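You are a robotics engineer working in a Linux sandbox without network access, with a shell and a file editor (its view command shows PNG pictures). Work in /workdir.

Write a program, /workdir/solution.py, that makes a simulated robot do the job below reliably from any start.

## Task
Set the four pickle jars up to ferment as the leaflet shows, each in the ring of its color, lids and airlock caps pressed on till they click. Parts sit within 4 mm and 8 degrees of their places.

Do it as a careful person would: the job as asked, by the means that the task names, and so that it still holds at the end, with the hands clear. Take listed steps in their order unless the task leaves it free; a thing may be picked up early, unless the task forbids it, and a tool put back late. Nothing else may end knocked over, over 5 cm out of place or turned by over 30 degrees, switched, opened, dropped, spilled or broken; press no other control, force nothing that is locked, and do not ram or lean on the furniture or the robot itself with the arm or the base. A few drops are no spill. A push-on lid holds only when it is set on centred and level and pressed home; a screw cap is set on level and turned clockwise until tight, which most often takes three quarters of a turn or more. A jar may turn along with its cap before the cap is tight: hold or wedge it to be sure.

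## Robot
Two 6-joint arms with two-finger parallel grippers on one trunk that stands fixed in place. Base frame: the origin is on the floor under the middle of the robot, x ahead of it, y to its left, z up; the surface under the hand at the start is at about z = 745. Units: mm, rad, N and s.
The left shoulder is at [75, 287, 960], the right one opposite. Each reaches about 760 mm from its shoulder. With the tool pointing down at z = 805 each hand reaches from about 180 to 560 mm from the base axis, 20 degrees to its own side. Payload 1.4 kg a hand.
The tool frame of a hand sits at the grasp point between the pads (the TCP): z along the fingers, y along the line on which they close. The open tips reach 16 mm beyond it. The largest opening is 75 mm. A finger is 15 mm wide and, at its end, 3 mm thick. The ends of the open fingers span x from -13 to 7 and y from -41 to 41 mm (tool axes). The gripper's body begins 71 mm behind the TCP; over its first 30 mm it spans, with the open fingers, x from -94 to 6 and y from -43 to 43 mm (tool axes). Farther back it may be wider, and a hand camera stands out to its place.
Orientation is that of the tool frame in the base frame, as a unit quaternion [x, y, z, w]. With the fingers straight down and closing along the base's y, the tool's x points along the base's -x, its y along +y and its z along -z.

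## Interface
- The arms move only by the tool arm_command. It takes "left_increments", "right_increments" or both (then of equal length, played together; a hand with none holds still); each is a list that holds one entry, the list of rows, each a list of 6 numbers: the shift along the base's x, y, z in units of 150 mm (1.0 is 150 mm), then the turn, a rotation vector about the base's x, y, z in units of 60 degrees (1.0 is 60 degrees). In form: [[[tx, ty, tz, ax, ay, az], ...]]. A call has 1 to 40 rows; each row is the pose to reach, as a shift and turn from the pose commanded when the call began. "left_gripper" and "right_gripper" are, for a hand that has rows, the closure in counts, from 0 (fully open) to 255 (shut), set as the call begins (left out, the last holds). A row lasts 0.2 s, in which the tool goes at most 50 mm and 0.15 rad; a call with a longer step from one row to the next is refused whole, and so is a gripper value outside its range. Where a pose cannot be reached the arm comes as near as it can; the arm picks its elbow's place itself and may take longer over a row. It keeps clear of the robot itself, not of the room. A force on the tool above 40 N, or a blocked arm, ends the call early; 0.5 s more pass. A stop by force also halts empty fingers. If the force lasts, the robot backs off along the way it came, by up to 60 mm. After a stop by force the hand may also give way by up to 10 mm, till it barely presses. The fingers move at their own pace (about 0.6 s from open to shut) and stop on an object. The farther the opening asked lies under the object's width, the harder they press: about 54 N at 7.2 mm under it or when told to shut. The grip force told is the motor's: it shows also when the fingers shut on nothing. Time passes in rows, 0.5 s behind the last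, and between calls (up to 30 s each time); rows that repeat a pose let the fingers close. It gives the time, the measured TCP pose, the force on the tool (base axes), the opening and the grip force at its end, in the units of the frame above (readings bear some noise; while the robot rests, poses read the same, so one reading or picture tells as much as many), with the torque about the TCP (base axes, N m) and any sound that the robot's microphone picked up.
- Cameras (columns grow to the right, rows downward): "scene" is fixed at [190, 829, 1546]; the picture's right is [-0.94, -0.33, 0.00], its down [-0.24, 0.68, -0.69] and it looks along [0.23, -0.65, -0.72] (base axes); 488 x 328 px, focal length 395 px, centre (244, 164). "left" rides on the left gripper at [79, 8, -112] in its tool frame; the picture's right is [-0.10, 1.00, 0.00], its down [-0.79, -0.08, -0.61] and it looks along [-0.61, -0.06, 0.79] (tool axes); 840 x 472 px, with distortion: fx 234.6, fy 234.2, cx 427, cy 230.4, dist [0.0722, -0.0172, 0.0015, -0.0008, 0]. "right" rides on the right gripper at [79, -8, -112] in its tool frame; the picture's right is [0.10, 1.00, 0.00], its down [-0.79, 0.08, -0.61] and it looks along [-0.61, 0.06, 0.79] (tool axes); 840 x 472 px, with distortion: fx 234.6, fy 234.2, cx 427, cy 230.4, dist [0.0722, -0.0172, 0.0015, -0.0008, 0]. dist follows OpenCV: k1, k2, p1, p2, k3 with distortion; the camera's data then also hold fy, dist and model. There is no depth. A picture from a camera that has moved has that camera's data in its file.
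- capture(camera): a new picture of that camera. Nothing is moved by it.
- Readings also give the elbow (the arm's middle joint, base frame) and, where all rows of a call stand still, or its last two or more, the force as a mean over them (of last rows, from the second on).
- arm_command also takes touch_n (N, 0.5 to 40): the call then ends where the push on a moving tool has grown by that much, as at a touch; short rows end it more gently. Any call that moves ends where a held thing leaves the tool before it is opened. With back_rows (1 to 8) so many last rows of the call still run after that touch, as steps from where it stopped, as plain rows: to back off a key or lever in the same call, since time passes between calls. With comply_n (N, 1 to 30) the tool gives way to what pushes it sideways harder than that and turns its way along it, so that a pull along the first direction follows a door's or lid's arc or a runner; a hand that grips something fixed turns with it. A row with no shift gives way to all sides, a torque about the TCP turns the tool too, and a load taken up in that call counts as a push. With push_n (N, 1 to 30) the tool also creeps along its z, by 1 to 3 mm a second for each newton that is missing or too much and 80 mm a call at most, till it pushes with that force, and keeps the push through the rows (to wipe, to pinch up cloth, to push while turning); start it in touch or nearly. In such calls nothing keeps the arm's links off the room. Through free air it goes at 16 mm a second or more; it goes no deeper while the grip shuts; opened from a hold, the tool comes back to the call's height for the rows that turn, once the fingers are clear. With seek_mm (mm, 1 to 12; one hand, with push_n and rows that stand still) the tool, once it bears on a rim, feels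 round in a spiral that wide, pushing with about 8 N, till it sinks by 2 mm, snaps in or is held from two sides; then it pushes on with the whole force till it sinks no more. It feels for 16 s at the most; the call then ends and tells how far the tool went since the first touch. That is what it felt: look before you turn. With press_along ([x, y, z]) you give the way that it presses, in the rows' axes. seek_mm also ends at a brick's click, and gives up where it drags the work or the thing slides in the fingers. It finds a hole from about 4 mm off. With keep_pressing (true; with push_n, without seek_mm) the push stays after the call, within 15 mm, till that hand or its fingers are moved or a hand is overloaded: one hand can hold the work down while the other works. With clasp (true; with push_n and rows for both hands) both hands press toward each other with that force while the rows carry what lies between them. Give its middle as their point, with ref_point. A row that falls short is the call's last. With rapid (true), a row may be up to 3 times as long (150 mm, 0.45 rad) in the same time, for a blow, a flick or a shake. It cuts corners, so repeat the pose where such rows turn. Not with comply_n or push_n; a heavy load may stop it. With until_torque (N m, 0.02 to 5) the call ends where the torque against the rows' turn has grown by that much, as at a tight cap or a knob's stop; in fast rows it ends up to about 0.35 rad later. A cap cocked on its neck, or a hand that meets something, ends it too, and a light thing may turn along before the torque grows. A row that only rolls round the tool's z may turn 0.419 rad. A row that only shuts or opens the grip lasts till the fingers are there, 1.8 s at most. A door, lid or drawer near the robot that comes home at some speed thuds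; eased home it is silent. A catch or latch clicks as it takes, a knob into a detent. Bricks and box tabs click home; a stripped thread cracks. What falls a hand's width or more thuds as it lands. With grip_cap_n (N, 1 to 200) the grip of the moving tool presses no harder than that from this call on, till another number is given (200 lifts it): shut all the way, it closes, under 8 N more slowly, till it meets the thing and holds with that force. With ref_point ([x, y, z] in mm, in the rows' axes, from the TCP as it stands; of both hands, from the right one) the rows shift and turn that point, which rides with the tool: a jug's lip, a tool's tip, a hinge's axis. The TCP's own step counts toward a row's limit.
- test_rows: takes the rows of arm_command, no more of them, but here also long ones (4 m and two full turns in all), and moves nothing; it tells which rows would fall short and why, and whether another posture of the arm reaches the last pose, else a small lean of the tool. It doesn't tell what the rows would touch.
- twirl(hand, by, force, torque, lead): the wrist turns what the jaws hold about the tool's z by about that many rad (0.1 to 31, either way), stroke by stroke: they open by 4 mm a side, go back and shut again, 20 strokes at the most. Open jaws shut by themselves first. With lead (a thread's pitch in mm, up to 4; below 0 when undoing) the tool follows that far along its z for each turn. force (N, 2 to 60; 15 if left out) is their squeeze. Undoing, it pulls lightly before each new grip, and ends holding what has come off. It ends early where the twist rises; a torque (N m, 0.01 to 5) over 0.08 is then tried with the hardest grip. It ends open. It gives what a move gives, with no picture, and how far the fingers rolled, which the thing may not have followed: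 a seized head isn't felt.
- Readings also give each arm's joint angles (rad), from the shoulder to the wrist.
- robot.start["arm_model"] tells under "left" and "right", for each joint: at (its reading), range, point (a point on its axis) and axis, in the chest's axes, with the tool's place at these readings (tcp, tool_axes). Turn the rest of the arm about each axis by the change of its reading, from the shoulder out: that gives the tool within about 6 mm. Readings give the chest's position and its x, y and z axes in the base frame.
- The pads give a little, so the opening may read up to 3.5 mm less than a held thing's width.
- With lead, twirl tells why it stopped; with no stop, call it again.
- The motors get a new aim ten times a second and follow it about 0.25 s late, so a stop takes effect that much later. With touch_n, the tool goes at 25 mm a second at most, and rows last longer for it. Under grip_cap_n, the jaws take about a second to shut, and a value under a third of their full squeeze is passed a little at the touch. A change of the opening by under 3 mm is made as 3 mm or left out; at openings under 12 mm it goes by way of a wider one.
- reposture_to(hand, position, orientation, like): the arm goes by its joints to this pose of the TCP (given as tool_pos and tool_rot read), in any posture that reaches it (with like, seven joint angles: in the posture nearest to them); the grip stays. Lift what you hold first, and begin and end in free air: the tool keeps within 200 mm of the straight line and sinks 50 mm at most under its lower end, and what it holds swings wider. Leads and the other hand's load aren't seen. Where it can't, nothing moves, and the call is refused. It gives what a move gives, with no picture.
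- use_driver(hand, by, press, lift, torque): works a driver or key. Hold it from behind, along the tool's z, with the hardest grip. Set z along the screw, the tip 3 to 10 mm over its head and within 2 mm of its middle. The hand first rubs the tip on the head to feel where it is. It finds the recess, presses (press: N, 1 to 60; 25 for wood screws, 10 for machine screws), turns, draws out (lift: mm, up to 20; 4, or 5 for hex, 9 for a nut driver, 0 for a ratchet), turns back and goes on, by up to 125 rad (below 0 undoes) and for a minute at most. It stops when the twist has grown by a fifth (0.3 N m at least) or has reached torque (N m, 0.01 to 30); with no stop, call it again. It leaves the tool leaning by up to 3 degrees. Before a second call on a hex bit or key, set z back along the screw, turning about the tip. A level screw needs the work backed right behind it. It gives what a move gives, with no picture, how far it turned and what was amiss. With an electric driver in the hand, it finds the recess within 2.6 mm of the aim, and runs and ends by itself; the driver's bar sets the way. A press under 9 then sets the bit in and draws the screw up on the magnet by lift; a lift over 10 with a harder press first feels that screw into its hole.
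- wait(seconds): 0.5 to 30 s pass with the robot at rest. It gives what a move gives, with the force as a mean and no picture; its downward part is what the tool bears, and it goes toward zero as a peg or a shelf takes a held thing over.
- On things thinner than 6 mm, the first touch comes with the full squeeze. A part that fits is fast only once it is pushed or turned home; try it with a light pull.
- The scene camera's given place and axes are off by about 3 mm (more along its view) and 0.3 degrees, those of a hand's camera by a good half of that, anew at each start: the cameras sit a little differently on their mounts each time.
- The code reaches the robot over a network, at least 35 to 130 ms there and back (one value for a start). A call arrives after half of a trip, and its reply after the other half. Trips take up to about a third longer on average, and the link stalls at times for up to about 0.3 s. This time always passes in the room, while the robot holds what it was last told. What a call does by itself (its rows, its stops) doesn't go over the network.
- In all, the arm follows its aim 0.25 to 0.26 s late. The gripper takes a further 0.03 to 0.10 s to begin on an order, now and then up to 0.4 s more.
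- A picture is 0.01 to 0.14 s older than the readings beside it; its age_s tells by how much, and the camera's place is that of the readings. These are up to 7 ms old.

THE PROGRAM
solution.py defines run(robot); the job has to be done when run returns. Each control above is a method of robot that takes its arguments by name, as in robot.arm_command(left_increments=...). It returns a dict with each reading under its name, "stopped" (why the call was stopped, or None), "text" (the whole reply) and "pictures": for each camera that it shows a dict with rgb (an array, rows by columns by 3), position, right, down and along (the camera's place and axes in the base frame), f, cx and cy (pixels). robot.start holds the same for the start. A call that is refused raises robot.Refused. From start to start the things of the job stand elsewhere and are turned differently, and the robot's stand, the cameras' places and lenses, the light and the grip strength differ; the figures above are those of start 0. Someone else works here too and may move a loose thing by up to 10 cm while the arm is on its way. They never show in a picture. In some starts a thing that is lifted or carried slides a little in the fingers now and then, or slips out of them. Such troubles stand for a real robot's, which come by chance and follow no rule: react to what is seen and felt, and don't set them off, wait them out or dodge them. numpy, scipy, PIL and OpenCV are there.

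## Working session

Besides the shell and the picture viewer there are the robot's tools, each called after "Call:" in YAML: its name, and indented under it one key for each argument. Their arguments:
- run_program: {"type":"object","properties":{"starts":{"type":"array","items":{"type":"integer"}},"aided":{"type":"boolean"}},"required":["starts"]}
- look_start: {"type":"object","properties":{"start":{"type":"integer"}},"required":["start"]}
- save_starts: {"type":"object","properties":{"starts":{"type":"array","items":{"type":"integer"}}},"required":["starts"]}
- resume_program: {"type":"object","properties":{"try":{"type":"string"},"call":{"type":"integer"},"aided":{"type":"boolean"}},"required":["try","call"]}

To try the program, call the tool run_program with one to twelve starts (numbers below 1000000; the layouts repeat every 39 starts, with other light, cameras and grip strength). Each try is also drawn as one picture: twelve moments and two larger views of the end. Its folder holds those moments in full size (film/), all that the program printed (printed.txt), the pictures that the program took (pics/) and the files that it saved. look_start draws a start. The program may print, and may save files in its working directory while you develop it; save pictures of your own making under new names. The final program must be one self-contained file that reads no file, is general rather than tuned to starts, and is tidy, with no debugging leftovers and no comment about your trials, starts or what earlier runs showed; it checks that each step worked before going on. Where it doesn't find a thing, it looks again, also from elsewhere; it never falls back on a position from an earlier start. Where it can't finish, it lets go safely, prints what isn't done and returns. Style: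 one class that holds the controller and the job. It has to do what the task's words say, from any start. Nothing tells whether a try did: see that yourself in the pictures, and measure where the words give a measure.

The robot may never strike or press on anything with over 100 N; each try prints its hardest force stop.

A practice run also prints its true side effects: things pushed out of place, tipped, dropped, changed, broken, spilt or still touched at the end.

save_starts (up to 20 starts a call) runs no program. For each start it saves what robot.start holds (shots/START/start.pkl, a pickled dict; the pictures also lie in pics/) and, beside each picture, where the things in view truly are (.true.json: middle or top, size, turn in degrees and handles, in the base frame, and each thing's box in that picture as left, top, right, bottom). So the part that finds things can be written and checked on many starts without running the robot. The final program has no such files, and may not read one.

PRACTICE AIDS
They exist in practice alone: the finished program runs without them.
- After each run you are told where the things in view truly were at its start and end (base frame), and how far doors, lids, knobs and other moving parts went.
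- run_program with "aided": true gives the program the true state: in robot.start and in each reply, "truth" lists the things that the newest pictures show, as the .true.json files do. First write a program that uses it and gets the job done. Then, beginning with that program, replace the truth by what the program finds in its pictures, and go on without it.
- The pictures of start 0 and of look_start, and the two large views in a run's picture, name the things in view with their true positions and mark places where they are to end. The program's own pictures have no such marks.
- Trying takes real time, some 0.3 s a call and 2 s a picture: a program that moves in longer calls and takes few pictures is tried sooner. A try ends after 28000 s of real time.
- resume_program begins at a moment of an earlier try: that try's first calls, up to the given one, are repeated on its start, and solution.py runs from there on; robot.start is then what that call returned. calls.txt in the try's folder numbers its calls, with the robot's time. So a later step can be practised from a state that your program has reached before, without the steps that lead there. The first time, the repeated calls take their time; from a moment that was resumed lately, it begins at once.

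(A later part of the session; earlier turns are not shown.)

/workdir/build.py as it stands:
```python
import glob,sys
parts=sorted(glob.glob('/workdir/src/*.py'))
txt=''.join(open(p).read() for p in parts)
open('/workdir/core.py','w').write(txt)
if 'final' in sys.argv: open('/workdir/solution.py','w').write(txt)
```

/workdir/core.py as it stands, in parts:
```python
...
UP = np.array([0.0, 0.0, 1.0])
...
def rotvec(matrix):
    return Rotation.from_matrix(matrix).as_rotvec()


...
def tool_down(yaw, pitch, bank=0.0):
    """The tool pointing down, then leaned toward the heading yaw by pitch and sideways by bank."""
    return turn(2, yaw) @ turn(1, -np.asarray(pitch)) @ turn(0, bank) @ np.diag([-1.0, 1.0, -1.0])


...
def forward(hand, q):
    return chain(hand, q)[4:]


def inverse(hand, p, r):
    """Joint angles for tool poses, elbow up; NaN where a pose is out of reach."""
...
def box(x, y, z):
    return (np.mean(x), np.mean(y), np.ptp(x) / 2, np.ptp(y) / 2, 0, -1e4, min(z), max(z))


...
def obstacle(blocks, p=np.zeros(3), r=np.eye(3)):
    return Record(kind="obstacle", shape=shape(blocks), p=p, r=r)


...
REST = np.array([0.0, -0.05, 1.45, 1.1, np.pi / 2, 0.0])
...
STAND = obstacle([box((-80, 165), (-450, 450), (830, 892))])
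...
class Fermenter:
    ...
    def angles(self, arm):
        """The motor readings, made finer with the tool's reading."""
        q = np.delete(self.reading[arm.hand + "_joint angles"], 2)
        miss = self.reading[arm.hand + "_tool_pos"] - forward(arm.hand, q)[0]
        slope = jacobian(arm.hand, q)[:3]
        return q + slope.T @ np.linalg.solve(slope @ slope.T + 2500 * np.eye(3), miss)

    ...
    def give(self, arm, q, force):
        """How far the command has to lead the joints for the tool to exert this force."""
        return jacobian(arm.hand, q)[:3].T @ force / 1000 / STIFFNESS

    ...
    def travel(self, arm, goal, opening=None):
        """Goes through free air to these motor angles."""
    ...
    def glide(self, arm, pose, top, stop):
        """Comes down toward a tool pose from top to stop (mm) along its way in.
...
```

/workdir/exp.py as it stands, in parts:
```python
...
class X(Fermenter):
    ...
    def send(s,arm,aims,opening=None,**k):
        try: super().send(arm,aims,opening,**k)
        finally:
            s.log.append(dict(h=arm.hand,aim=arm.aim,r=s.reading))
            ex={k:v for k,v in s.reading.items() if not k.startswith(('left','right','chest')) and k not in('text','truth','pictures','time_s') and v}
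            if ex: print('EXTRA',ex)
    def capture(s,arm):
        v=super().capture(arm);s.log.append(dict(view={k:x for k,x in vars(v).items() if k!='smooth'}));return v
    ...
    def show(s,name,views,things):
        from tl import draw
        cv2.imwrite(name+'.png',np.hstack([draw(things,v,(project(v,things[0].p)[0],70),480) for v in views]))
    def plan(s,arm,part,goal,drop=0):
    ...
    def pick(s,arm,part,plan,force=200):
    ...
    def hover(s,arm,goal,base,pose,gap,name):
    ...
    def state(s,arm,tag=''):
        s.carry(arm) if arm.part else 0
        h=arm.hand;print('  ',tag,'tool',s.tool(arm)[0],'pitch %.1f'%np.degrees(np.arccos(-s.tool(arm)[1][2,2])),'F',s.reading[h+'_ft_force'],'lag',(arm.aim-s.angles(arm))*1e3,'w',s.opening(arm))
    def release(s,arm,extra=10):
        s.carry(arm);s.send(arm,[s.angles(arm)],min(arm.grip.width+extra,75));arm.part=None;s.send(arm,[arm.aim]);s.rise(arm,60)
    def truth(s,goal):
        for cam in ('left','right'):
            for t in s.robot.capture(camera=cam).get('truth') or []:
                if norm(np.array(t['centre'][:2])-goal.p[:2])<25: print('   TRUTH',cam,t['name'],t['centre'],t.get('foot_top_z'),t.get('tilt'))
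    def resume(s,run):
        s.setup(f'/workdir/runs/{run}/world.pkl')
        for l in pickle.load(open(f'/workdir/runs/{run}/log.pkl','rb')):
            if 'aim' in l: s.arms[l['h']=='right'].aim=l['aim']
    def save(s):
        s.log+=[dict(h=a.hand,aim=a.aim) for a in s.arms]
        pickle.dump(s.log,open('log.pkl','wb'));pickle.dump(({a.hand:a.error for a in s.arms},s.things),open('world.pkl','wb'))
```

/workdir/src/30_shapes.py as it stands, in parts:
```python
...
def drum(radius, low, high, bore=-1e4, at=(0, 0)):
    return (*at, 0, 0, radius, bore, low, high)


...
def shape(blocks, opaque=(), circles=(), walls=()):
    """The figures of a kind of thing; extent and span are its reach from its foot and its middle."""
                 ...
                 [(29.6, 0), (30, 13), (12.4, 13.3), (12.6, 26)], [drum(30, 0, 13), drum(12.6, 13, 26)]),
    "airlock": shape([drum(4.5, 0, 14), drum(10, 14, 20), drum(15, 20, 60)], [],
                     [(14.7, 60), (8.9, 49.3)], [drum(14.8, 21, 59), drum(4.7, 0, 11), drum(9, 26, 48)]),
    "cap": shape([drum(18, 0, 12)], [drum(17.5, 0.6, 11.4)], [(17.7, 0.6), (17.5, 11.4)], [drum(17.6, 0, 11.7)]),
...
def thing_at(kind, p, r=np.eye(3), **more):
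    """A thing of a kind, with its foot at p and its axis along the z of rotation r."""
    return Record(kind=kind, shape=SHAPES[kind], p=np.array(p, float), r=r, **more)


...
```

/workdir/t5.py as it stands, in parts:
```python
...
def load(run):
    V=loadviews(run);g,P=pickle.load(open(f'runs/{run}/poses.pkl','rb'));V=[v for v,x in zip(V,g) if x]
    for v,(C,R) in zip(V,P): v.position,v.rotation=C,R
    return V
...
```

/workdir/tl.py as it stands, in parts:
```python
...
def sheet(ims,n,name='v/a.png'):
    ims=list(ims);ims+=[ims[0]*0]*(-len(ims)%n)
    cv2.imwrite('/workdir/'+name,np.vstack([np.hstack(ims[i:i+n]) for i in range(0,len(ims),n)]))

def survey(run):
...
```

View /workdir/v/a.png

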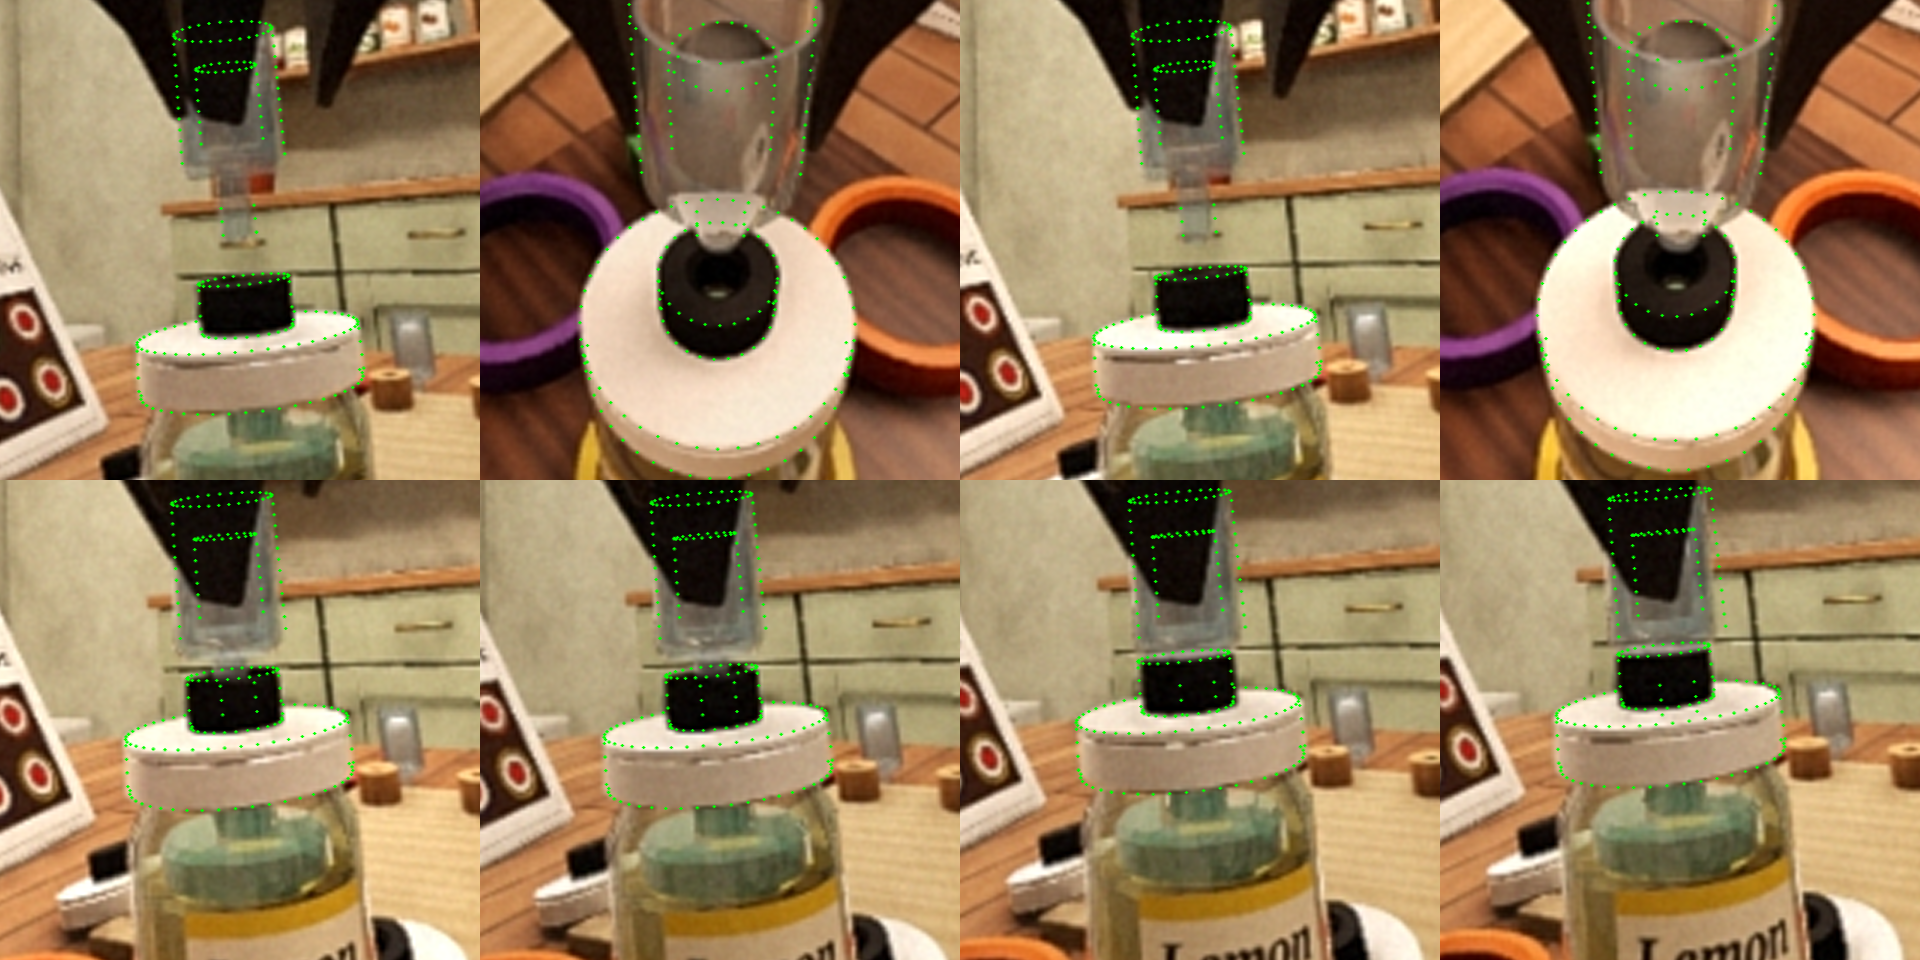

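```bash
cd /workdir
python3 - <<'E'
f='src/30_shapes.py';s=open(f).read()
s=s.replace('''shape([drum(4.5, 0, 14), drum(10, 14, 20), drum(15, 20, 60)], [],
                     [(14.7, 60), (8.9, 49.3)], [drum(14.8, 21, 59), drum(4.7, 0, 11), drum(9, 26, 48)]),''','''shape([drum(4.5, 0, 18), drum(15, 18, 60)], [],
                     [(14.7, 60), (8.9, 49.3)], [drum(14.8, 20, 59), drum(4.7, 0, 15), drum(9, 26, 48)]),''')
open(f,'w').write(s)
E
python3 build.py
cat > solution.py <<'E'
import sys; sys.path.insert(0,'/workdir')
from exp import *
def run(robot):
    s=X(robot);s.resume('015_start25');L,R=s.arms;T=s.things;cad=T[0]
    jar=T[10];lid=T[14];air=T[9];air.p=lid.p+[0,0,8];air.r=np.eye(3)
    try:
        cap=T[13];goal=thing_at('cap',air.p+[0,0,51])
        pl=s.plan(R,cap,goal);s.pick(R,cap,pl);pose,top=s.hover(R,goal,air,pl.place,17,'cap')
        s.glide(R,pose,top,2);s.state(R,'2');print(cap.p-air.p)
        q0=s.angles(R);a0=R.aim
        for F in (0,6,10,15,20,25,30):
            s.send(R,[a0+s.give(R,q0,-UP*F)]*3);s.state(R,F);print(cap.p-air.p,np.degrees(cap.r[:2,2]),s.reading['right_wrist_torque']);
            V=[s.capture(L)];s.show('p%d'%F,V,[cap,air]);s.truth(goal)
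        s.send(R,[a0]*2);s.state(R)
        s.release(R,12);s.truth(goal);s.travel(R,REST)
    finally: s.save()
E
```

```text
(no output)
```

Call:
resume_program:
  try: "015_start25"
  call: 130
  aided: true

```text
start 25: the program ran to its end; ended at 223 s after 50 calls; force stops 0; side effects: none; picture: runs/016_start25/film.png
truly, at the start (base frame, mm): fermenting caddy middle [440.0, 50.0, 762.0], turned -90.0 degrees; cucumber pickle jar middle [530.0, 365.0, 804.0], turned -64.0 degrees; pickling weight middle [389.0, 318.0, 768.0], turned 66.0 degrees; airlock middle [274.0, -402.0, 775.0], turned -16.0 degrees; carrot pickle jar middle [388.0, 430.0, 804.0], turned -29.0 degrees; pickling weight middle [386.0, 229.0, 768.0], turned 5.0 degrees; airlock middle [528.0, -381.0, 775.0], turned -1.0 degrees; cabbage pickle jar middle [512.0, 483.0, 804.0], turned 18.0 degrees; pickling weight middle [297.0, 363.0, 768.0], turned 75.0 degrees; airlock middle [354.0, -329.0, 785.0], turned -163.0 degrees; lemon pickle jar middle [555.0, 279.0, 804.0], turned -99.0 degrees; pickling weight middle [321.0, 288.0, 768.0], turned 177.0 degrees; airlock middle [292.0, -281.0, 785.0], turned 9.0 degrees; fermenting lid middle [577.0, -143.0, 764.0], turned -153.0 degrees; airlock cap middle [306.0, -107.0, 761.0], turned 60.0 degrees; fermenting lid middle [510.0, -240.0, 768.0], turned -90.0 degrees
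truly, at the end (base frame, mm): fermenting caddy middle [440.0, 50.0, 762.0], turned -90.0 degrees; cucumber pickle jar middle [530.0, 365.0, 804.0], turned -64.0 degrees; pickling weight middle [389.0, 318.0, 768.0], turned 66.0 degrees; carrot pickle jar middle [388.0, 430.0, 804.0], turned -29.0 degrees; pickling weight middle [388.0, 0.0, 839.0], turned -25.0 degrees; airlock middle [528.0, -381.0, 775.0], turned -1.0 degrees; cabbage pickle jar middle [512.0, 483.0, 804.0], turned 18.0 degrees; pickling weight middle [297.0, 362.0, 768.0], turned 75.0 degrees; airlock middle [389.0, -1.0, 886.0], turned -113.0 degrees; lemon pickle jar middle [389.0, 0.0, 809.0], turned -129.0 degrees; pickling weight middle [321.0, 288.0, 768.0], turned 177.0 degrees; airlock middle [292.0, -281.0, 785.0], turned 9.0 degrees; fermenting lid middle [577.0, -143.0, 764.0], turned -153.0 degrees; airlock cap middle [389.0, -1.0, 913.0], turned 70.0 degrees; fermenting lid middle [389.0, 0.0, 861.0], turned -40.0 degrees; airlock cap middle [355.0, -178.0, 761.0], turned -90.0 degrees
9.0] 0
   TRUTH right fermenting lid [389.0, 0.0, 861.0] [848.0, 874.0] 0
   25 tool [380.05  -1.84 921.22] pitch 11.7 F [1.7, 1.1, 19.8] lag [  4.74 102.48  63.23  44.39  14.2    4.72] w 34.9
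[-1.69 -0.28 46.78] [-0.02  0.13] [0.04, -0.02, 0.05]
   TRUTH left pickling weight [389.0, 0.0, 839.0] [826.0, 852.0] 0
   TRUTH left airlock [389.0, -1.0, 886.0] [856.0, 916.0] 0
   TRUTH left lemon pickle jar [389.0, 0.0, 809.0] [760.0, 858.0] 0
   TRUTH left airlock cap [389.0, -1.0, 913.0] [907.0, 919.0] 0
   TRUTH left fermenting lid [389.0, 0.0, 861.0] [848.0, 874.0] 0
   TRUTH right pickling weight [389.0, 0.0, 839.0] [826.0, 852.0] 0
   TRUTH right airlock [389.0, -1.0, 886.0] [856.0, 916.0] 0
   TRUTH right lemon pickle jar [389.0, 0.0, 809.0] [760.0, 858.0] 0
   TRUTH right airlock cap [389.0, -1.0, 913.0] [907.0, 919.0] 0
   TRUTH right fermenting lid [389.0, 0.0, 861.0] [848.0, 874.0] 0
   30 tool [378.29  -2.68 918.96] pitch 11.2 F [2.4, 1.5, 23.3] lag [  3.65 128.19  72.61  50.93  15.51   4.35] w 34.9
[-3.56 -1.22 44.49] [0.33 0.45] [0.13, 0.0, 0.09]
   TRUTH left pickling weight [388.0, 0.0, 839.0] [826.0, 852.0] 0
   TRUTH left airlock [389.0, -1.0, 886.0] [856.0, 916.0] 0
   TRUTH left lemon pickle jar [389.0, 0.0, 809.0] [760.0, 858.0] 0
   TRUTH left airlock cap [389.0, -1.0, 913.0] [907.0, 919.0] 0
   TRUTH left fermenting lid [389.0, 0.0, 861.0] [848.0, 874.0] 0
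   TRUTH right pickling weight [388.0, 0.0, 839.0] [826.0, 852.0] 0
   TRUTH right airlock [389.0, -1.0, 886.0] [856.0, 916.0] 0
   TRUTH right lemon pickle jar [389.0, 0.0, 809.0] [760.0, 858.0] 0
   TRUTH right airlock cap [389.0, -1.0, 913.0] [907.0, 919.0] 0
   TRUTH right fermenting lid [389.0, 0.0, 861.0] [848.0, 874.0] 0
    tool [381.5   -1.71 923.72] pitch 12.1 F [-0.3, -2.1, -4.1] lag [  5.61 -24.6  -14.33  10.63   5.53   6.61] w 34.9
   TRUTH left pickling weight [388.0, 0.0, 839.0] [826.0, 852.0] 0
   TRUTH left airlock [389.0, -1.0, 886.0] [856.0, 916.0] 0
   TRUTH left lemon pickle jar [389.0, 0.0, 809.0] [760.0, 858.0] 0
   TRUTH left airlock cap [389.0, -1.0, 913.0] [907.0, 919.0] 0
   TRUTH left fermenting lid [389.0, 0.0, 861.0] [848.0, 874.0] 0
   TRUTH right pickling weight [388.0, 0.0, 839.0] [826.0, 852.0] 0
   TRUTH right airlock [389.0, -1.0, 886.0] [856.0, 916.0] 0
   TRUTH right lemon pickle jar [389.0, 0.0, 809.0] [760.0, 858.0] 0
   TRUTH right airlock cap [389.0, -1.0, 913.0] [907.0, 919.0] 0
   TRUTH right fermenting lid [389.0, 0.0, 861.0] [848.0, 874.0] 0
```

```bash
cd /workdir; grep -v -e weight -e 'TRUTH right' -e jar -e 'fermenting lid' -e 'left airlock \[' runs/016_start25/printed.txt; tail -1 runs/016_start25/calls.txt; cd runs/016_start25; python3 -c "
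import cv2,numpy as np
a=[cv2.imread('p%d.png'%f) for f in (0,6,15,25)];b=[cv2.imread('cap%d.png'%k) for k in (0,1)]
cv2.imwrite('/workdir/v/a.png',np.vstack([np.hstack(b),np.hstack(a)]))"
```

```text
plan cap lean 13 cost 1.35 gaps 8.0 6.0
 hover res [  0.9 -10.8   4.1  -2.3   0.9  -1.4] moved [-1.1 -0.8  0.2] [[ 0.8 56. ]]
 at grasp [-1.6 -0.3  0.3]
 width 34.9 51.1
 lifted 34.9 [0.4, -0.3, -3.8]
 watch [-159.2  178.    28.3] 2.34534766025901
 glide miss [-0.4 -0.6 -2. ]
 part moved [-0.4  0.4  0. ] 0.5 deg base [0.4 0.8 0.7] [  0.8  70.6   0.6 119.8]
 off goal [-1.24 -0.98 14.26] tilt [-0.07 -0.09]
 glide miss [0.83 0.12 0.93]
 part moved [ 0.2  -0.15  0.3 ] 0.2 deg base [-0.05 -0.3   0.47] [  0.82  69.36   0.55 140.91]
 off goal [ 1.18  0.23 17.77] tilt [-0.55  0.15]
   2 tool [381.55  -1.41 930.58] pitch 12.1 F [9.2, 6.8, 3.2] lag [  7.94 -26.72  14.86 -16.19  13.14   8.44] w 34.9
[-0.16  0.29 56.17]
   0 tool [381.53  -1.3  930.58] pitch 12.1 F [8.7, 6.3, 2.2] lag [  7.52 -26.79  14.97 -16.02  12.56   8.59] w 34.9
[-0.16  0.4  56.17] [-0.18 -0.34] [-0.03, 0.13, 0.06]
   TRUTH left airlock cap [389.0, 0.0, 920.0] [914.0, 926.0] 1
   6 tool [381.42  -1.61 925.56] pitch 12.1 F [9.1, 6.9, 6.6] lag [ 7.25  5.27 10.83 12.16 12.18  6.14] w 34.9
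[-0.25  0.07 51.15] [-0.25 -0.3 ] [-0.02, 0.05, 0.03]
   TRUTH left airlock cap [388.0, -1.0, 914.0] [908.0, 921.0] 1
   10 tool [381.14  -1.8  924.8 ] pitch 12.0 F [1.3, 1.6, 5.5] lag [ 7.15 25.1  23.13 17.3  13.24  5.84] w 34.9
[-0.56 -0.15 50.38] [-0.15 -0.21] [0.08, -0.03, 0.02]
   TRUTH left airlock cap [388.0, -1.0, 914.0] [908.0, 921.0] 1
   15 tool [380.73  -2.   923.52] pitch 11.8 F [2.3, 1.1, 11.8] lag [ 6.59 50.63 36.59 25.61 13.71  5.43] w 34.9
[-0.99 -0.38 49.09] [-0.06 -0.07] [0.04, 0.05, 0.07]
   TRUTH left airlock cap [388.0, -1.0, 914.0] [908.0, 921.0] 1
EXTRA {'heard': 'snap'}
   20 tool [380.7   -1.69 922.2 ] pitch 11.8 F [5.4, 4.0, 17.3] lag [ 5.88 76.67 49.03 37.44 14.51  5.19] w 34.9
[-1.02 -0.08 47.78] [-0.09 -0.06] [0.01, 0.04, 0.08]
   TRUTH left airlock cap [389.0, -1.0, 913.0] [907.0, 919.0] 0
   25 tool [380.05  -1.84 921.22] pitch 11.7 F [1.7, 1.1, 19.8] lag [  4.74 102.48  63.23  44.39  14.2    4.72] w 34.9
[-1.69 -0.28 46.78] [-0.02  0.13] [0.04, -0.02, 0.05]
   TRUTH left airlock cap [389.0, -1.0, 913.0] [907.0, 919.0] 0
   30 tool [378.29  -2.68 918.96] pitch 11.2 F [2.4, 1.5, 23.3] lag [  3.65 128.19  72.61  50.93  15.51   4.35] w 34.9
[-3.56 -1.22 44.49] [0.33 0.45] [0.13, 0.0, 0.09]
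   TRUTH left airlock cap [389.0, -1.0, 913.0] [907.0, 919.0] 0
    tool [381.5   -1.71 923.72] pitch 12.1 F [-0.3, -2.1, -4.1] lag [  5.61 -24.6  -14.33  10.63   5.53   6.61] w 34.9
   TRUTH left airlock cap [389.0, -1.0, 913.0] [907.0, 919.0] 0
180 223.1 s arm_command
```

View /workdir/v/a.png

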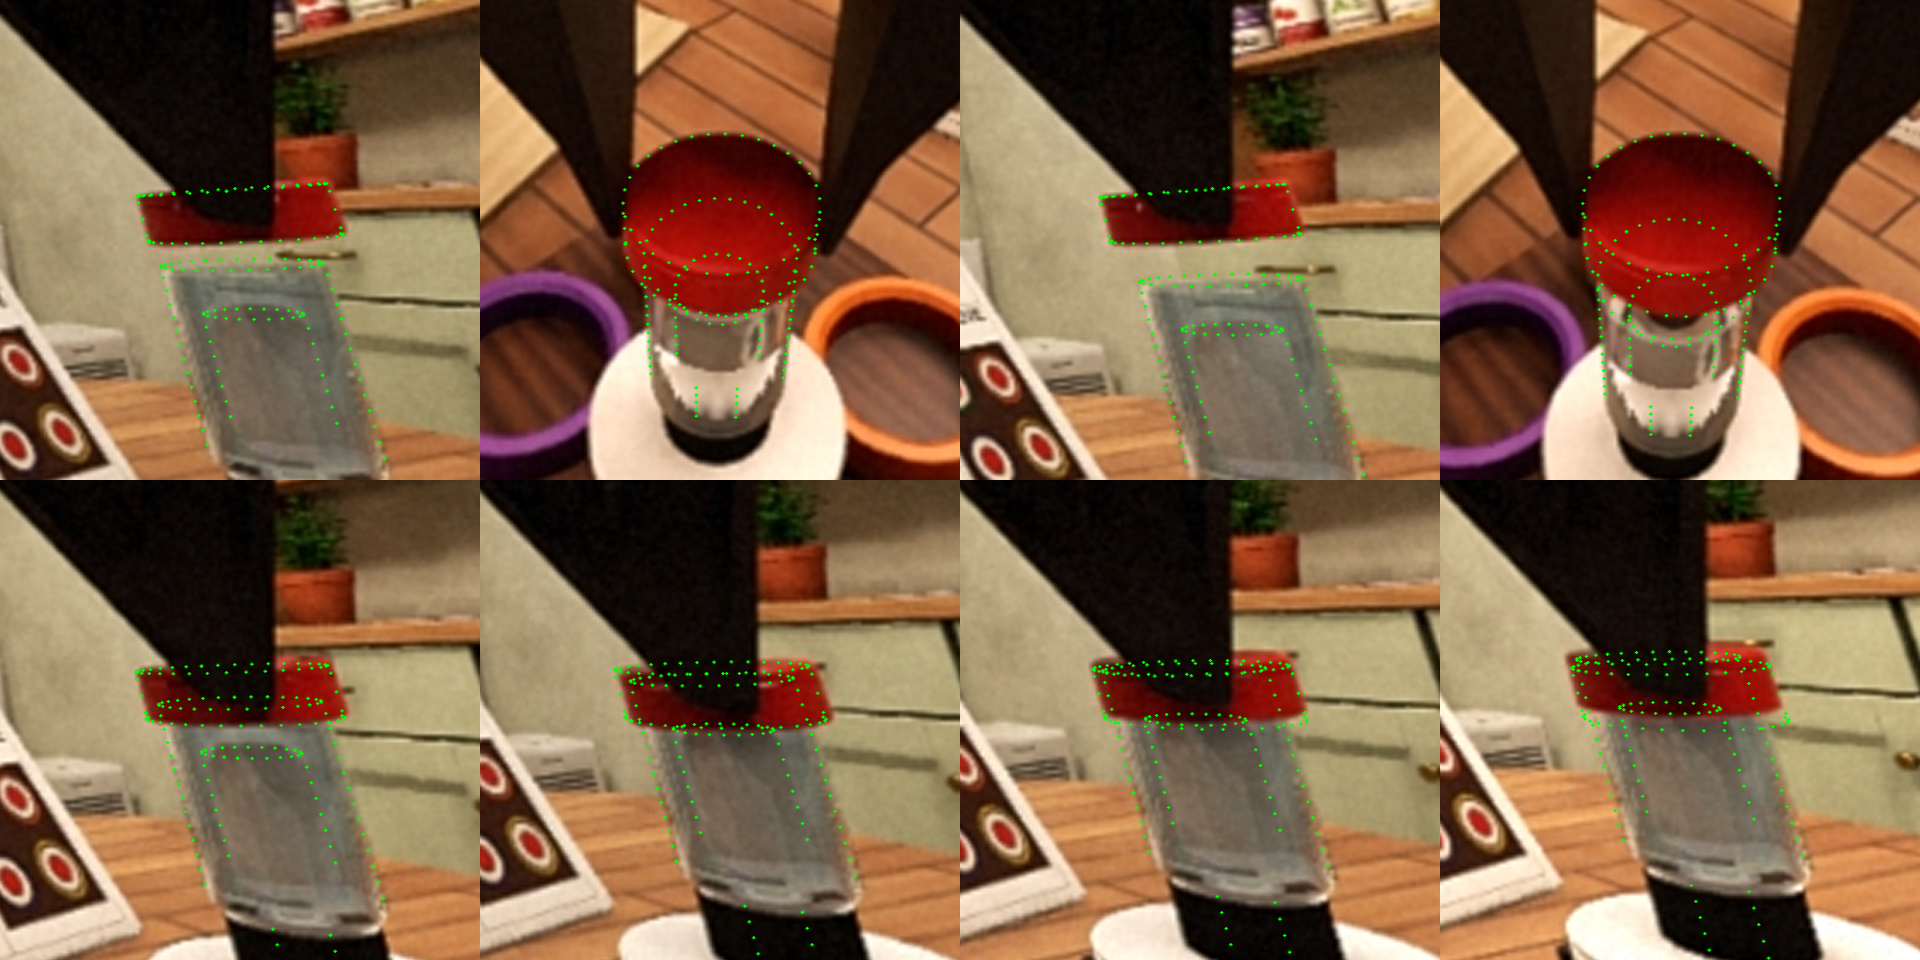

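View /workdir/runs/016_start25/film.png

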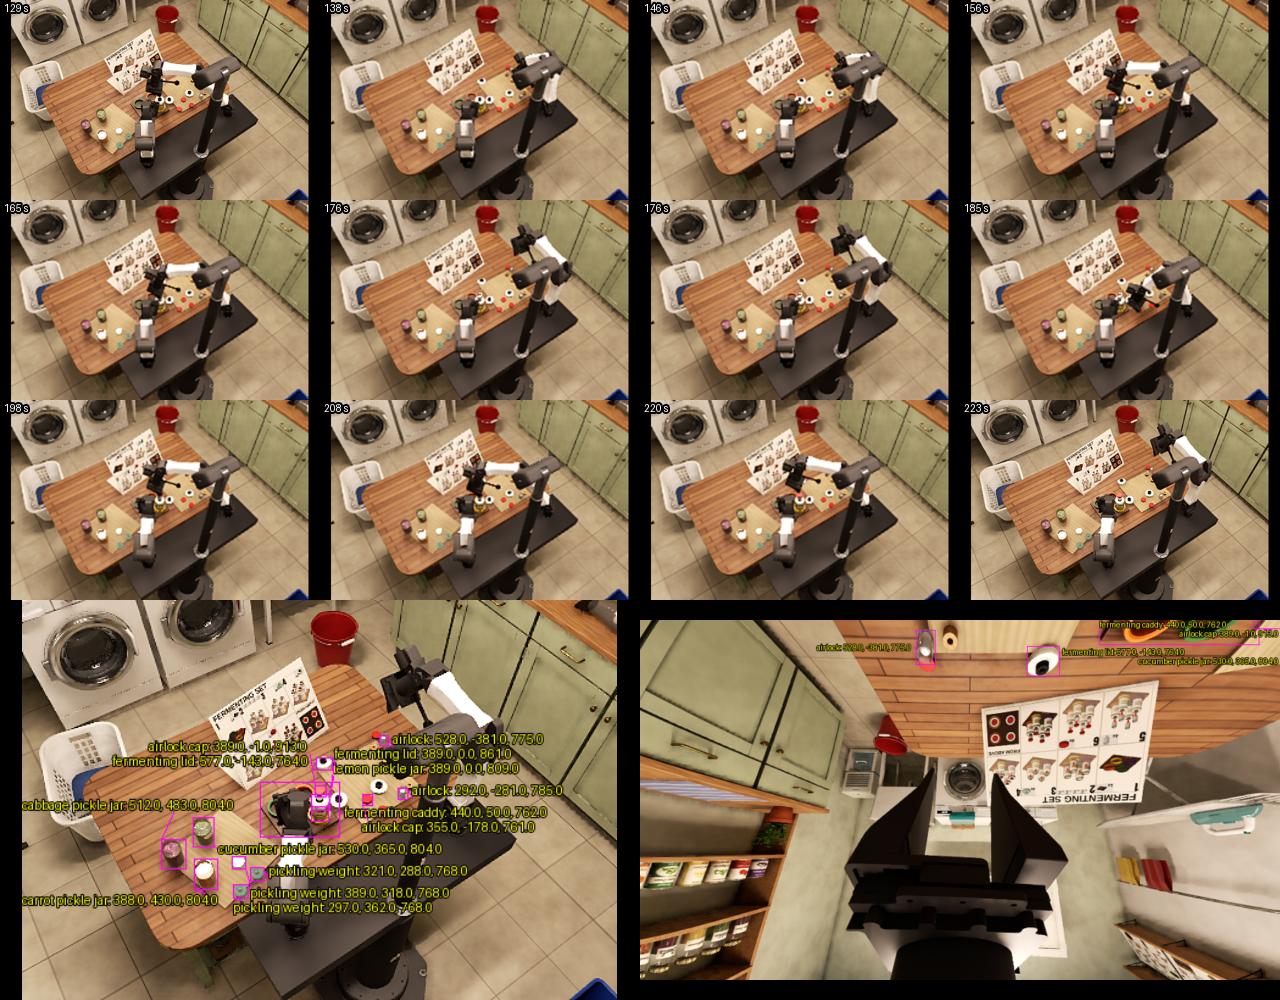

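```bash
cd /workdir
ls -la --time-style=full-iso runs/012_start*/{solution.py,views.pkl} | awk '{print $5,$7,$9}'; cat runs/012_start25/solution.py; df -h /workdir | tail -1; du -sh runs
```

```text
994 10:37:47.214123532 runs/012_start14/solution.py
26441086 10:39:01.585975955 runs/012_start14/views.pkl
994 10:37:48.795828743 runs/012_start20/solution.py
26441086 10:39:12.565976418 runs/012_start20/views.pkl
994 10:38:11.040212904 runs/012_start22/solution.py
26441086 10:39:39.229977543 runs/012_start22/views.pkl
994 10:37:49.577638212 runs/012_start23/solution.py
26441086 10:39:06.685976170 runs/012_start23/views.pkl
994 10:38:43.527546780 runs/012_start25/solution.py
26441086 10:40:01.829978496 runs/012_start25/views.pkl
994 10:38:11.198164747 runs/012_start26/solution.py
26441086 10:39:34.905977360 runs/012_start26/views.pkl
994 10:38:40.777837604 runs/012_start32/solution.py
26441086 10:39:56.953978290 runs/012_start32/views.pkl
994 10:38:09.613899293 runs/012_start33/solution.py
26441086 10:39:34.845977358 runs/012_start33/views.pkl
994 10:38:12.122695348 runs/012_start38/solution.py
26441086 10:39:35.213977373 runs/012_start38/views.pkl
994 10:37:48.702585656 runs/012_start4/solution.py
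26441086 10:39:20.481976752 runs/012_start4/views.pkl
import sys; sys.path.insert(0,'/workdir')
from core import *
import pickle,time
np.set_printoptions(precision=1,suppress=True,linewidth=200)
SURVEY=[(490, 390, 960, 95, 45, -30), (440, 150, 940, 80, 5, 0), (230, 90, 950, 45, 25, 0), (230, 90, 960, 15, 45, 5), (230, 220, 950, 15, 40, -10), (230, 370, 960, -20, 50, 20), (230, 550, 950, 0, 30, 0), (230, 510, 950, -25, 50, 0), (410, 550, 940, -45, 30, 0), (480, 350, 940, -100, 0, 0), (460, 180, 950, -90, 50, 25)]
def run(robot):
    f=Fermenter(robot);V=[]
    f.fixtures=[STAND,obstacle([box((150,900),(-900,900),(700,880))])]
    f.travel(f.arms[1],REST)
    for arm in f.arms:
        s=SIDE[arm.hand]
        for x,y,z,*a in SURVEY:
            a=np.radians(a)
            f.travel(arm,inverse(arm.hand,np.array([x,s*y,z]),tool_down(s*a[0],a[1],s*a[2])))
            v=f.capture(arm);del v.smooth;V.append(v)
        f.travel(arm,REST)
    pickle.dump(V,open('views.pkl','wb'));pickle.dump(robot.start.get('truth'),open('truth.pkl','wb'))
/dev/vda        252G  3.3G   78G   5% /
1.4G	runs
```

```bash
cd /workdir; cat > t15.py <<'E'
from tl import *
V,cal=survey(sys.argv[1])
ks=[int(k) for k in sys.argv[2:]]
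sheet([V[k].rgb[::-1,::-1,::-1] for k in ks],2)
E
OMP_NUM_THREADS=1 python3 t15.py 012_start33 11 12 13 14 15 16 17 19
```

```text
(no output)
```

View /workdir/v/a.png

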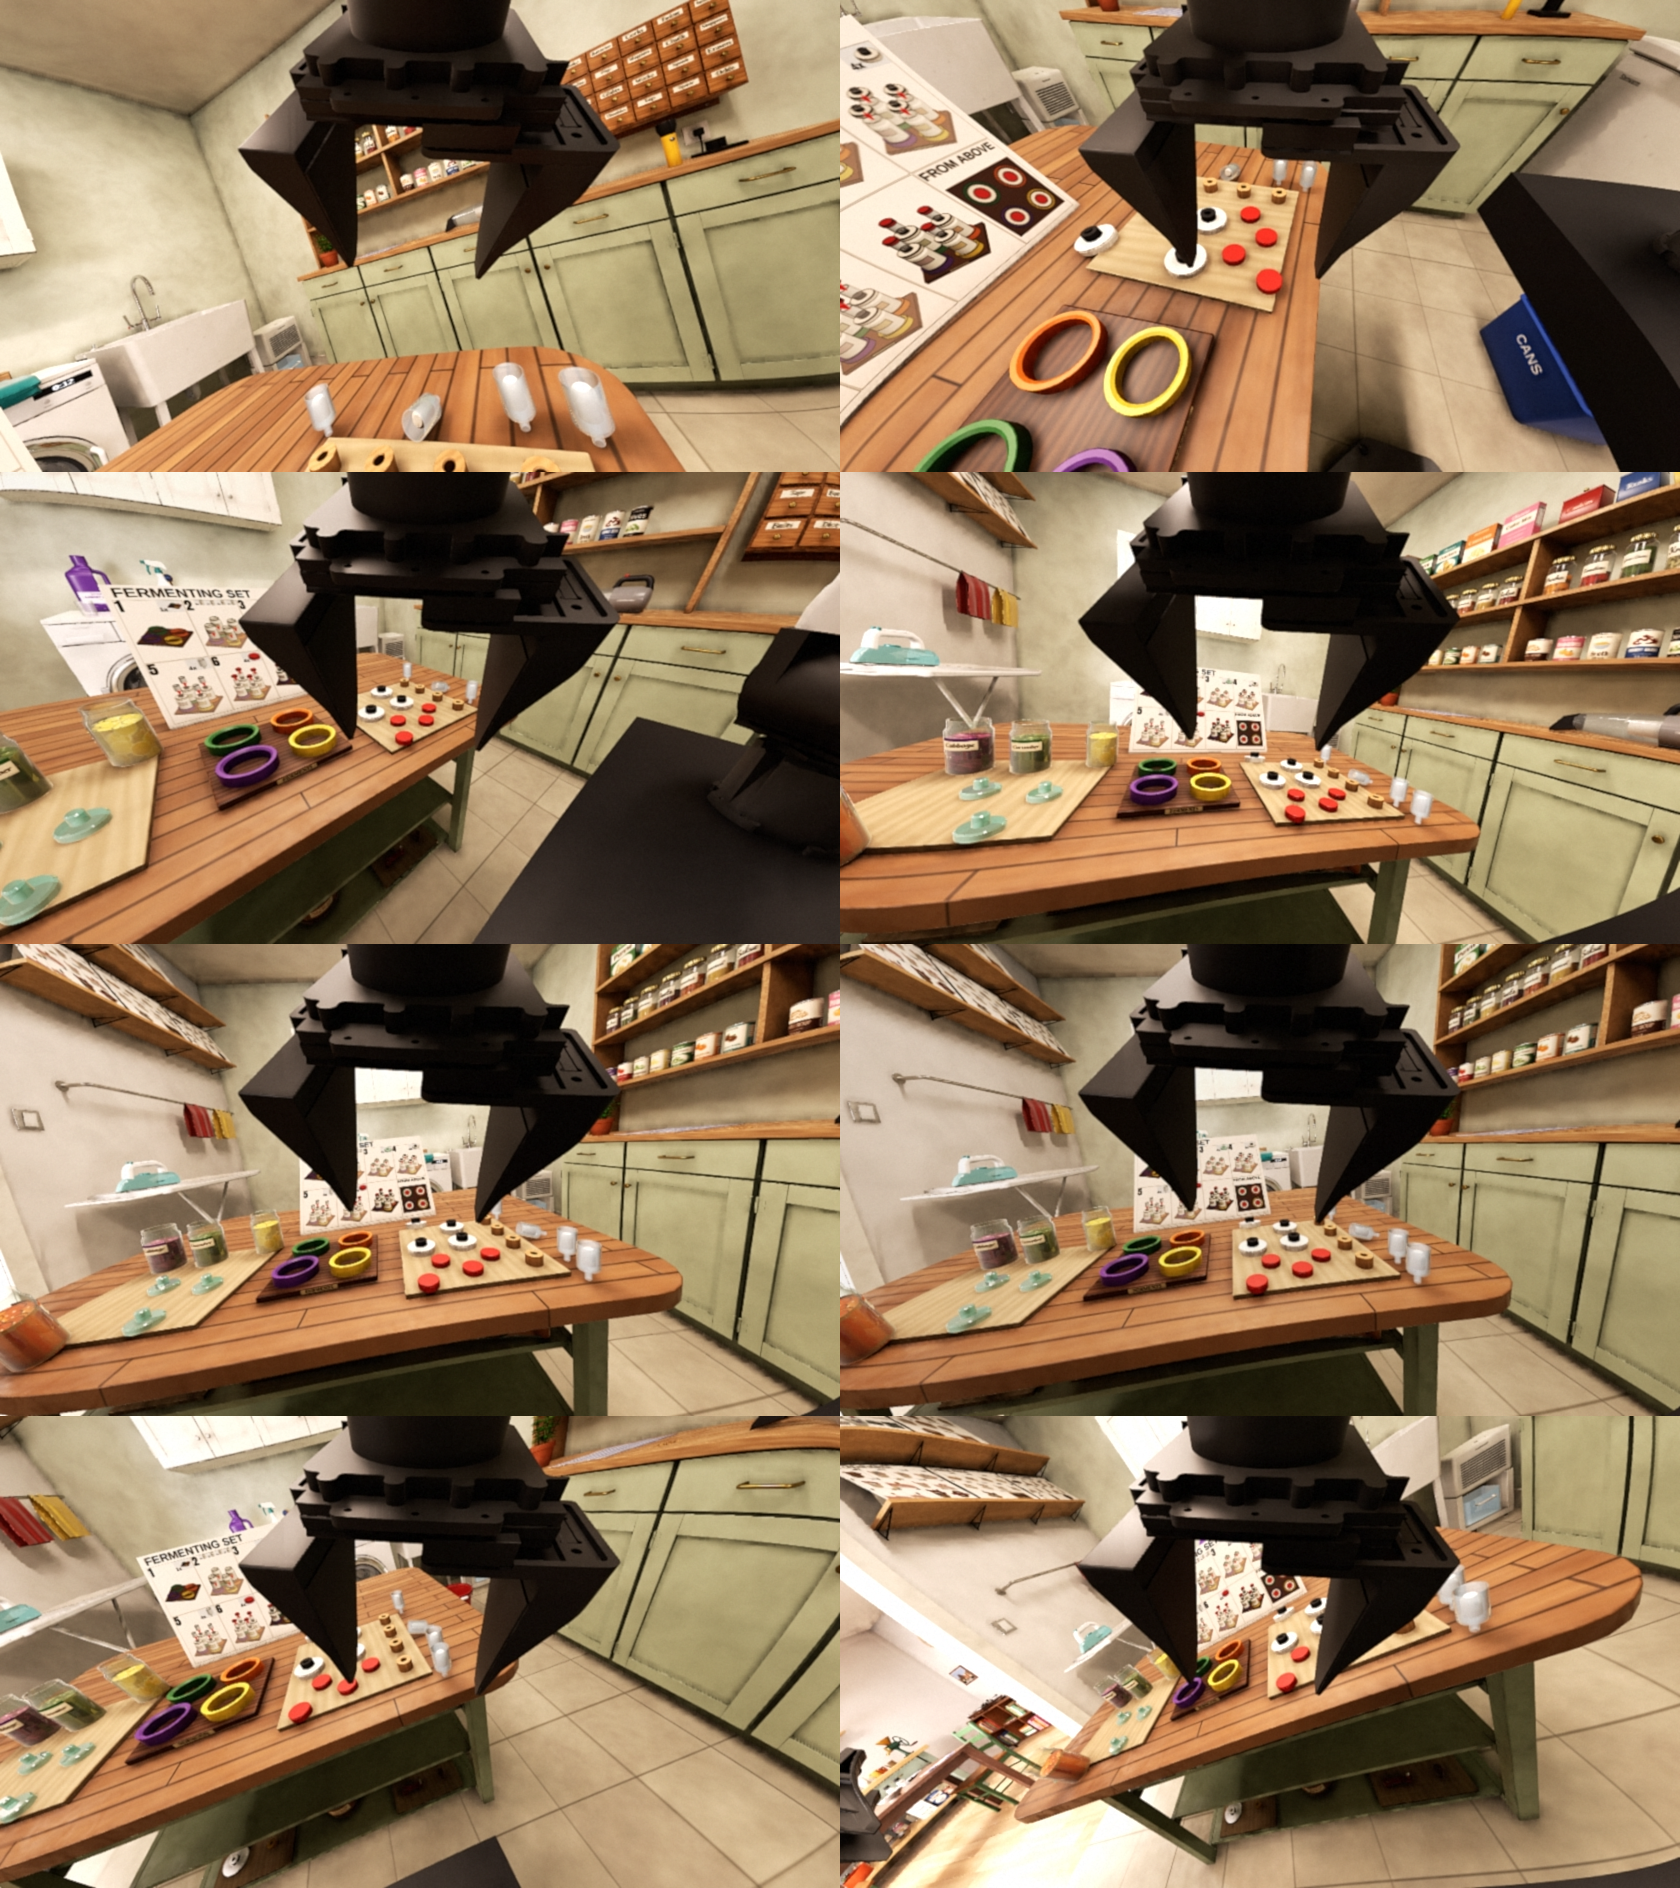

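```bash
cd /workdir; cat > t16.py <<'E'
from tl import *
V,cal=survey('012_start33')
for k,v in enumerate(V): print(k,v.hand,v.position,v.rotation[:,2],v.q)
E
OMP_NUM_THREADS=1 python3 t16.py | tail -11; python3 -c "
import pickle
d=pickle.load(open('/workdir/shots/33/start.pkl','rb'));print([k for k in d]);print({k:(v['rgb'].shape,v['position']) for k,v in d['pictures'].items()})"
```

```text
11 right [ 442.3  -252.09  972.54] [ 0.39 -0.92 -0.05] [-0.03  0.18  1.91  0.42  2.26  1.15]
12 right [ 418.87  -56.05 1039.57] [ 0.19 -0.65 -0.74] [0.31 0.53 1.31 1.31 1.66 1.69]
13 right [ 140.29   -0.87 1019.46] [ 0.68 -0.56 -0.47] [1.   0.04 1.88 1.3  1.99 1.8 ]
14 right [ 96.05 -41.23 983.48] [ 0.96 -0.26 -0.14] [ 1.22 -0.01  1.98  1.21  2.35  1.54]
15 right [  98.66 -206.19  986.14] [ 0.98 -0.05 -0.18] [ 0.64 -0.85  2.54  0.84  1.98  0.73]
16 right [ 102.25 -223.97  986.88] [ 0.98 -0.05 -0.19] [ 0.5  -0.88  2.55  0.83  1.89  0.59]
17 right [ 128.3  -408.15 1016.81] [ 0.81 -0.07 -0.58] [-0.8  -0.21  2.2   1.03  1.26 -0.37]
18 right [ 113.73 -423.83  974.18] [ 0.9   0.34 -0.27] [-0.87 -0.29  2.33  1.08  0.9  -0.91]
19 right [ 136.07 -337.74  997.16] [ 0.83  0.35 -0.44] [-0.46 -0.3   2.36  1.02  0.94 -0.33]
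20 right [ 136.15 -337.53  997.21] [ 0.83  0.34 -0.45] [-0.46 -0.3   2.37  1.02  0.95 -0.32]
21 right [ 136.15 -337.51  997.22] [ 0.83  0.34 -0.45] [-0.46 -0.3   2.37  1.01  0.95 -0.32]
['stopped', 'text', 'time_s', 'left_tool_pos', 'left_tool_rot', 'left_ft_force', 'left_wrist_torque', 'left_grip_width', 'left_finger_force', 'left_joint angles', 'left_elbow', 'right_tool_pos', 'right_tool_rot', 'right_ft_force', 'right_wrist_torque', 'right_grip_width', 'right_finger_force', 'right_joint angles', 'right_elbow', 'chest position', 'chest axes', 'pictures', 'arm_model']
{'scene': ((328, 488, 3), array([-147.7,  731.1, 2340.9])), 'right': ((472, 840, 3), array([ 158.6, -504.2, 1078.3])), 'left': ((472, 840, 3), array([ 182.7,   80.1, 1079.9]))}
```

```bash
cd /workdir; cat > t16.py <<'E'
from tl import *
import glob
for r in sorted(glob.glob('runs/012_*')):
    V=pickle.load(open(r+'/views.pkl','rb'))
    print(r,np.array([np.abs(v.lag).max() for v in V]))
    if r.endswith('33'):
        for v in V[10:16]: print(v.q,v.q+v.lag,forward(v.hand,v.q)[0],forward(v.hand,v.q+v.lag)[0])
E
OMP_NUM_THREADS=1 python3 t16.py; cat runs/012_start33/calls.txt | tail -26 | tr '\n' ';'; cat runs/012_start33/printed.txt
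```

```text
runs/012_start14 [0.02 0.03 0.03 0.03 0.04 1.23 0.68 0.85 1.17 1.45 0.78 0.03 0.02 0.02 0.03 0.05 1.23 0.69 0.85 1.22 1.49 0.75]
runs/012_start20 [0.03 0.04 0.03 0.03 0.04 1.23 0.68 0.86 1.18 1.46 0.76 0.02 0.02 0.02 0.03 0.05 1.25 0.69 1.83 1.54 1.9  3.03]
runs/012_start22 [0.03 0.03 0.02 0.03 0.02 1.22 0.7  0.89 0.73 1.33 1.32 0.03 0.02 0.02 0.03 0.04 1.22 0.69 0.86 1.26 1.54 0.77]
runs/012_start23 [0.02 0.03 0.02 0.03 0.03 1.23 0.7  0.88 1.24 1.51 0.75 0.03 0.03 0.02 0.03 0.03 1.23 0.68 0.87 1.18 1.46 0.75]
runs/012_start25 [0.02 0.03 0.02 0.03 0.03 1.23 0.71 0.88 1.24 1.52 0.75 0.02 0.03 0.03 0.03 0.04 1.24 0.7  0.87 1.18 1.44 0.77]
runs/012_start26 [0.03 0.03 0.02 0.03 0.04 1.24 0.7  0.87 1.23 1.51 0.75 0.03 0.02 0.03 0.03 0.03 1.23 0.69 0.87 1.18 1.45 0.75]
runs/012_start32 [0.03 0.03 0.02 0.03 0.03 1.23 0.69 0.87 1.25 1.52 0.76 0.03 0.03 0.03 0.03 0.04 1.24 0.7  0.88 1.25 1.52 0.76]
runs/012_start33 [0.03 0.02 0.03 0.03 0.04 1.24 0.7  0.88 1.19 1.46 0.77 0.03 0.03 0.02 0.03 0.03 1.24 0.69 0.87 1.19 1.46 0.74]
[-0.46 -0.32  2.36  1.04  0.95 -0.31] [ 0.11  0.12  2.04  0.27  0.85 -1.01] [237.32 293.49 934.28] [465.3  173.93 948.98]
[-0.03  0.18  1.91  0.42  2.26  1.15] [-0.04  0.2   1.93  0.39  2.28  1.17] [ 487.69 -388.4   955.9 ] [ 488.12 -394.67  947.12]
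[0.31 0.53 1.31 1.31 1.66 1.69] [0.31 0.55 1.29 1.34 1.64 1.71] [ 440.2 -149.4  935.3] [ 437.63 -144.33  932.78]
[1.   0.04 1.88 1.3  1.99 1.8 ] [1.01 0.02 1.9  1.3  2.01 1.82] [230.59 -86.39 951.5 ] [228.93 -92.15 952.19]
[ 1.22 -0.01  1.98  1.21  2.35  1.54] [ 1.23 -0.04  2.01  1.18  2.37  1.52] [227.7  -88.1  959.61] [229.88 -90.14 962.41]
[ 0.64 -0.85  2.54  0.84  1.98  0.73] [ 0.64 -0.85  2.55  0.82  1.96  0.7 ] [ 229.49 -223.51  951.01] [ 230.02 -219.47  947.72]
runs/012_start38 [0.03 0.02 0.03 0.03 0.04 1.23 0.71 0.89 1.19 1.46 0.73 0.02 0.02 0.03 0.03 0.03 1.23 0.69 0.88 1.24 1.51 0.77]
runs/012_start4 [0.03 0.02 0.03 0.03 0.04 1.23 0.69 0.87 1.23 1.5  0.74 0.03 0.03 0.02 0.03 0.04 1.24 0.7  0.88 0.72 1.3  1.23]
22 31.6 s arm_command;23 31.8 s capture;24 32.7 s arm_command;25 36.6 s arm_command;26 36.7 s capture;27 39.6 s arm_command;28 39.8 s capture;29 42.5 s arm_command;30 42.6 s capture;31 45.0 s arm_command;32 45.1 s capture;33 47.2 s arm_command;34 47.3 s capture;35 48.4 s arm_command;36 48.5 s capture;37 52.7 s arm_command;38 52.8 s capture;39 56.9 s arm_command;40 57.1 s capture;41 58.6 s arm_command;42 58.8 s capture;43 59.7 s arm_command;44 59.8 s capture;45 60.7 s arm_command;46 60.9 s capture;47 61.8 s arm_command;
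```

```bash
cd /workdir
cat > solution.py <<'E'
import sys; sys.path.insert(0,'/workdir')
from exp import *
def rows(h,q0,Q):
    p,r=forward(h,np.vstack([q0,Q]));return [np.hstack([(p[1:]-p[0])/150,rotvec(r[1:]@r[0].T)/(np.pi/3)]).tolist()]
def run(robot):
    s=X(robot);s.log=[];L,R=s.arms
    s.fixtures=[STAND,obstacle([box((150,900),(-900,900),(700,880))])]
    s.travel(R,REST)
    P=[(230, 220, 950, 15, 40, -10), (230, 370, 960, -20, 50, 20)]
    Q=[inverse('left',np.array(p[:3],float),tool_down(*np.radians(p[3:]))) for p in P];print(np.round(Q,2).tolist())
    s.travel(L,Q[0])
    r=robot.test_rows(left_increments=rows('left',L.aim,np.linspace(*Q,14)[1:]));print({k:v for k,v in r.items() if k!='truth'})
    s.travel(L,Q[1]);print({k:v for k,v in s.reading.items() if not k.startswith(('right','truth','chest'))})
    print(np.round(L.aim,2).tolist())
    r=robot.arm_command(left_increments=[[[0]*6]*3]);print(r['text'])
    r=robot.arm_command(left_increments=[[[.3,0,0,0,0,0]]*3]);print(r['text'])
E
```

```text
(no output)
```

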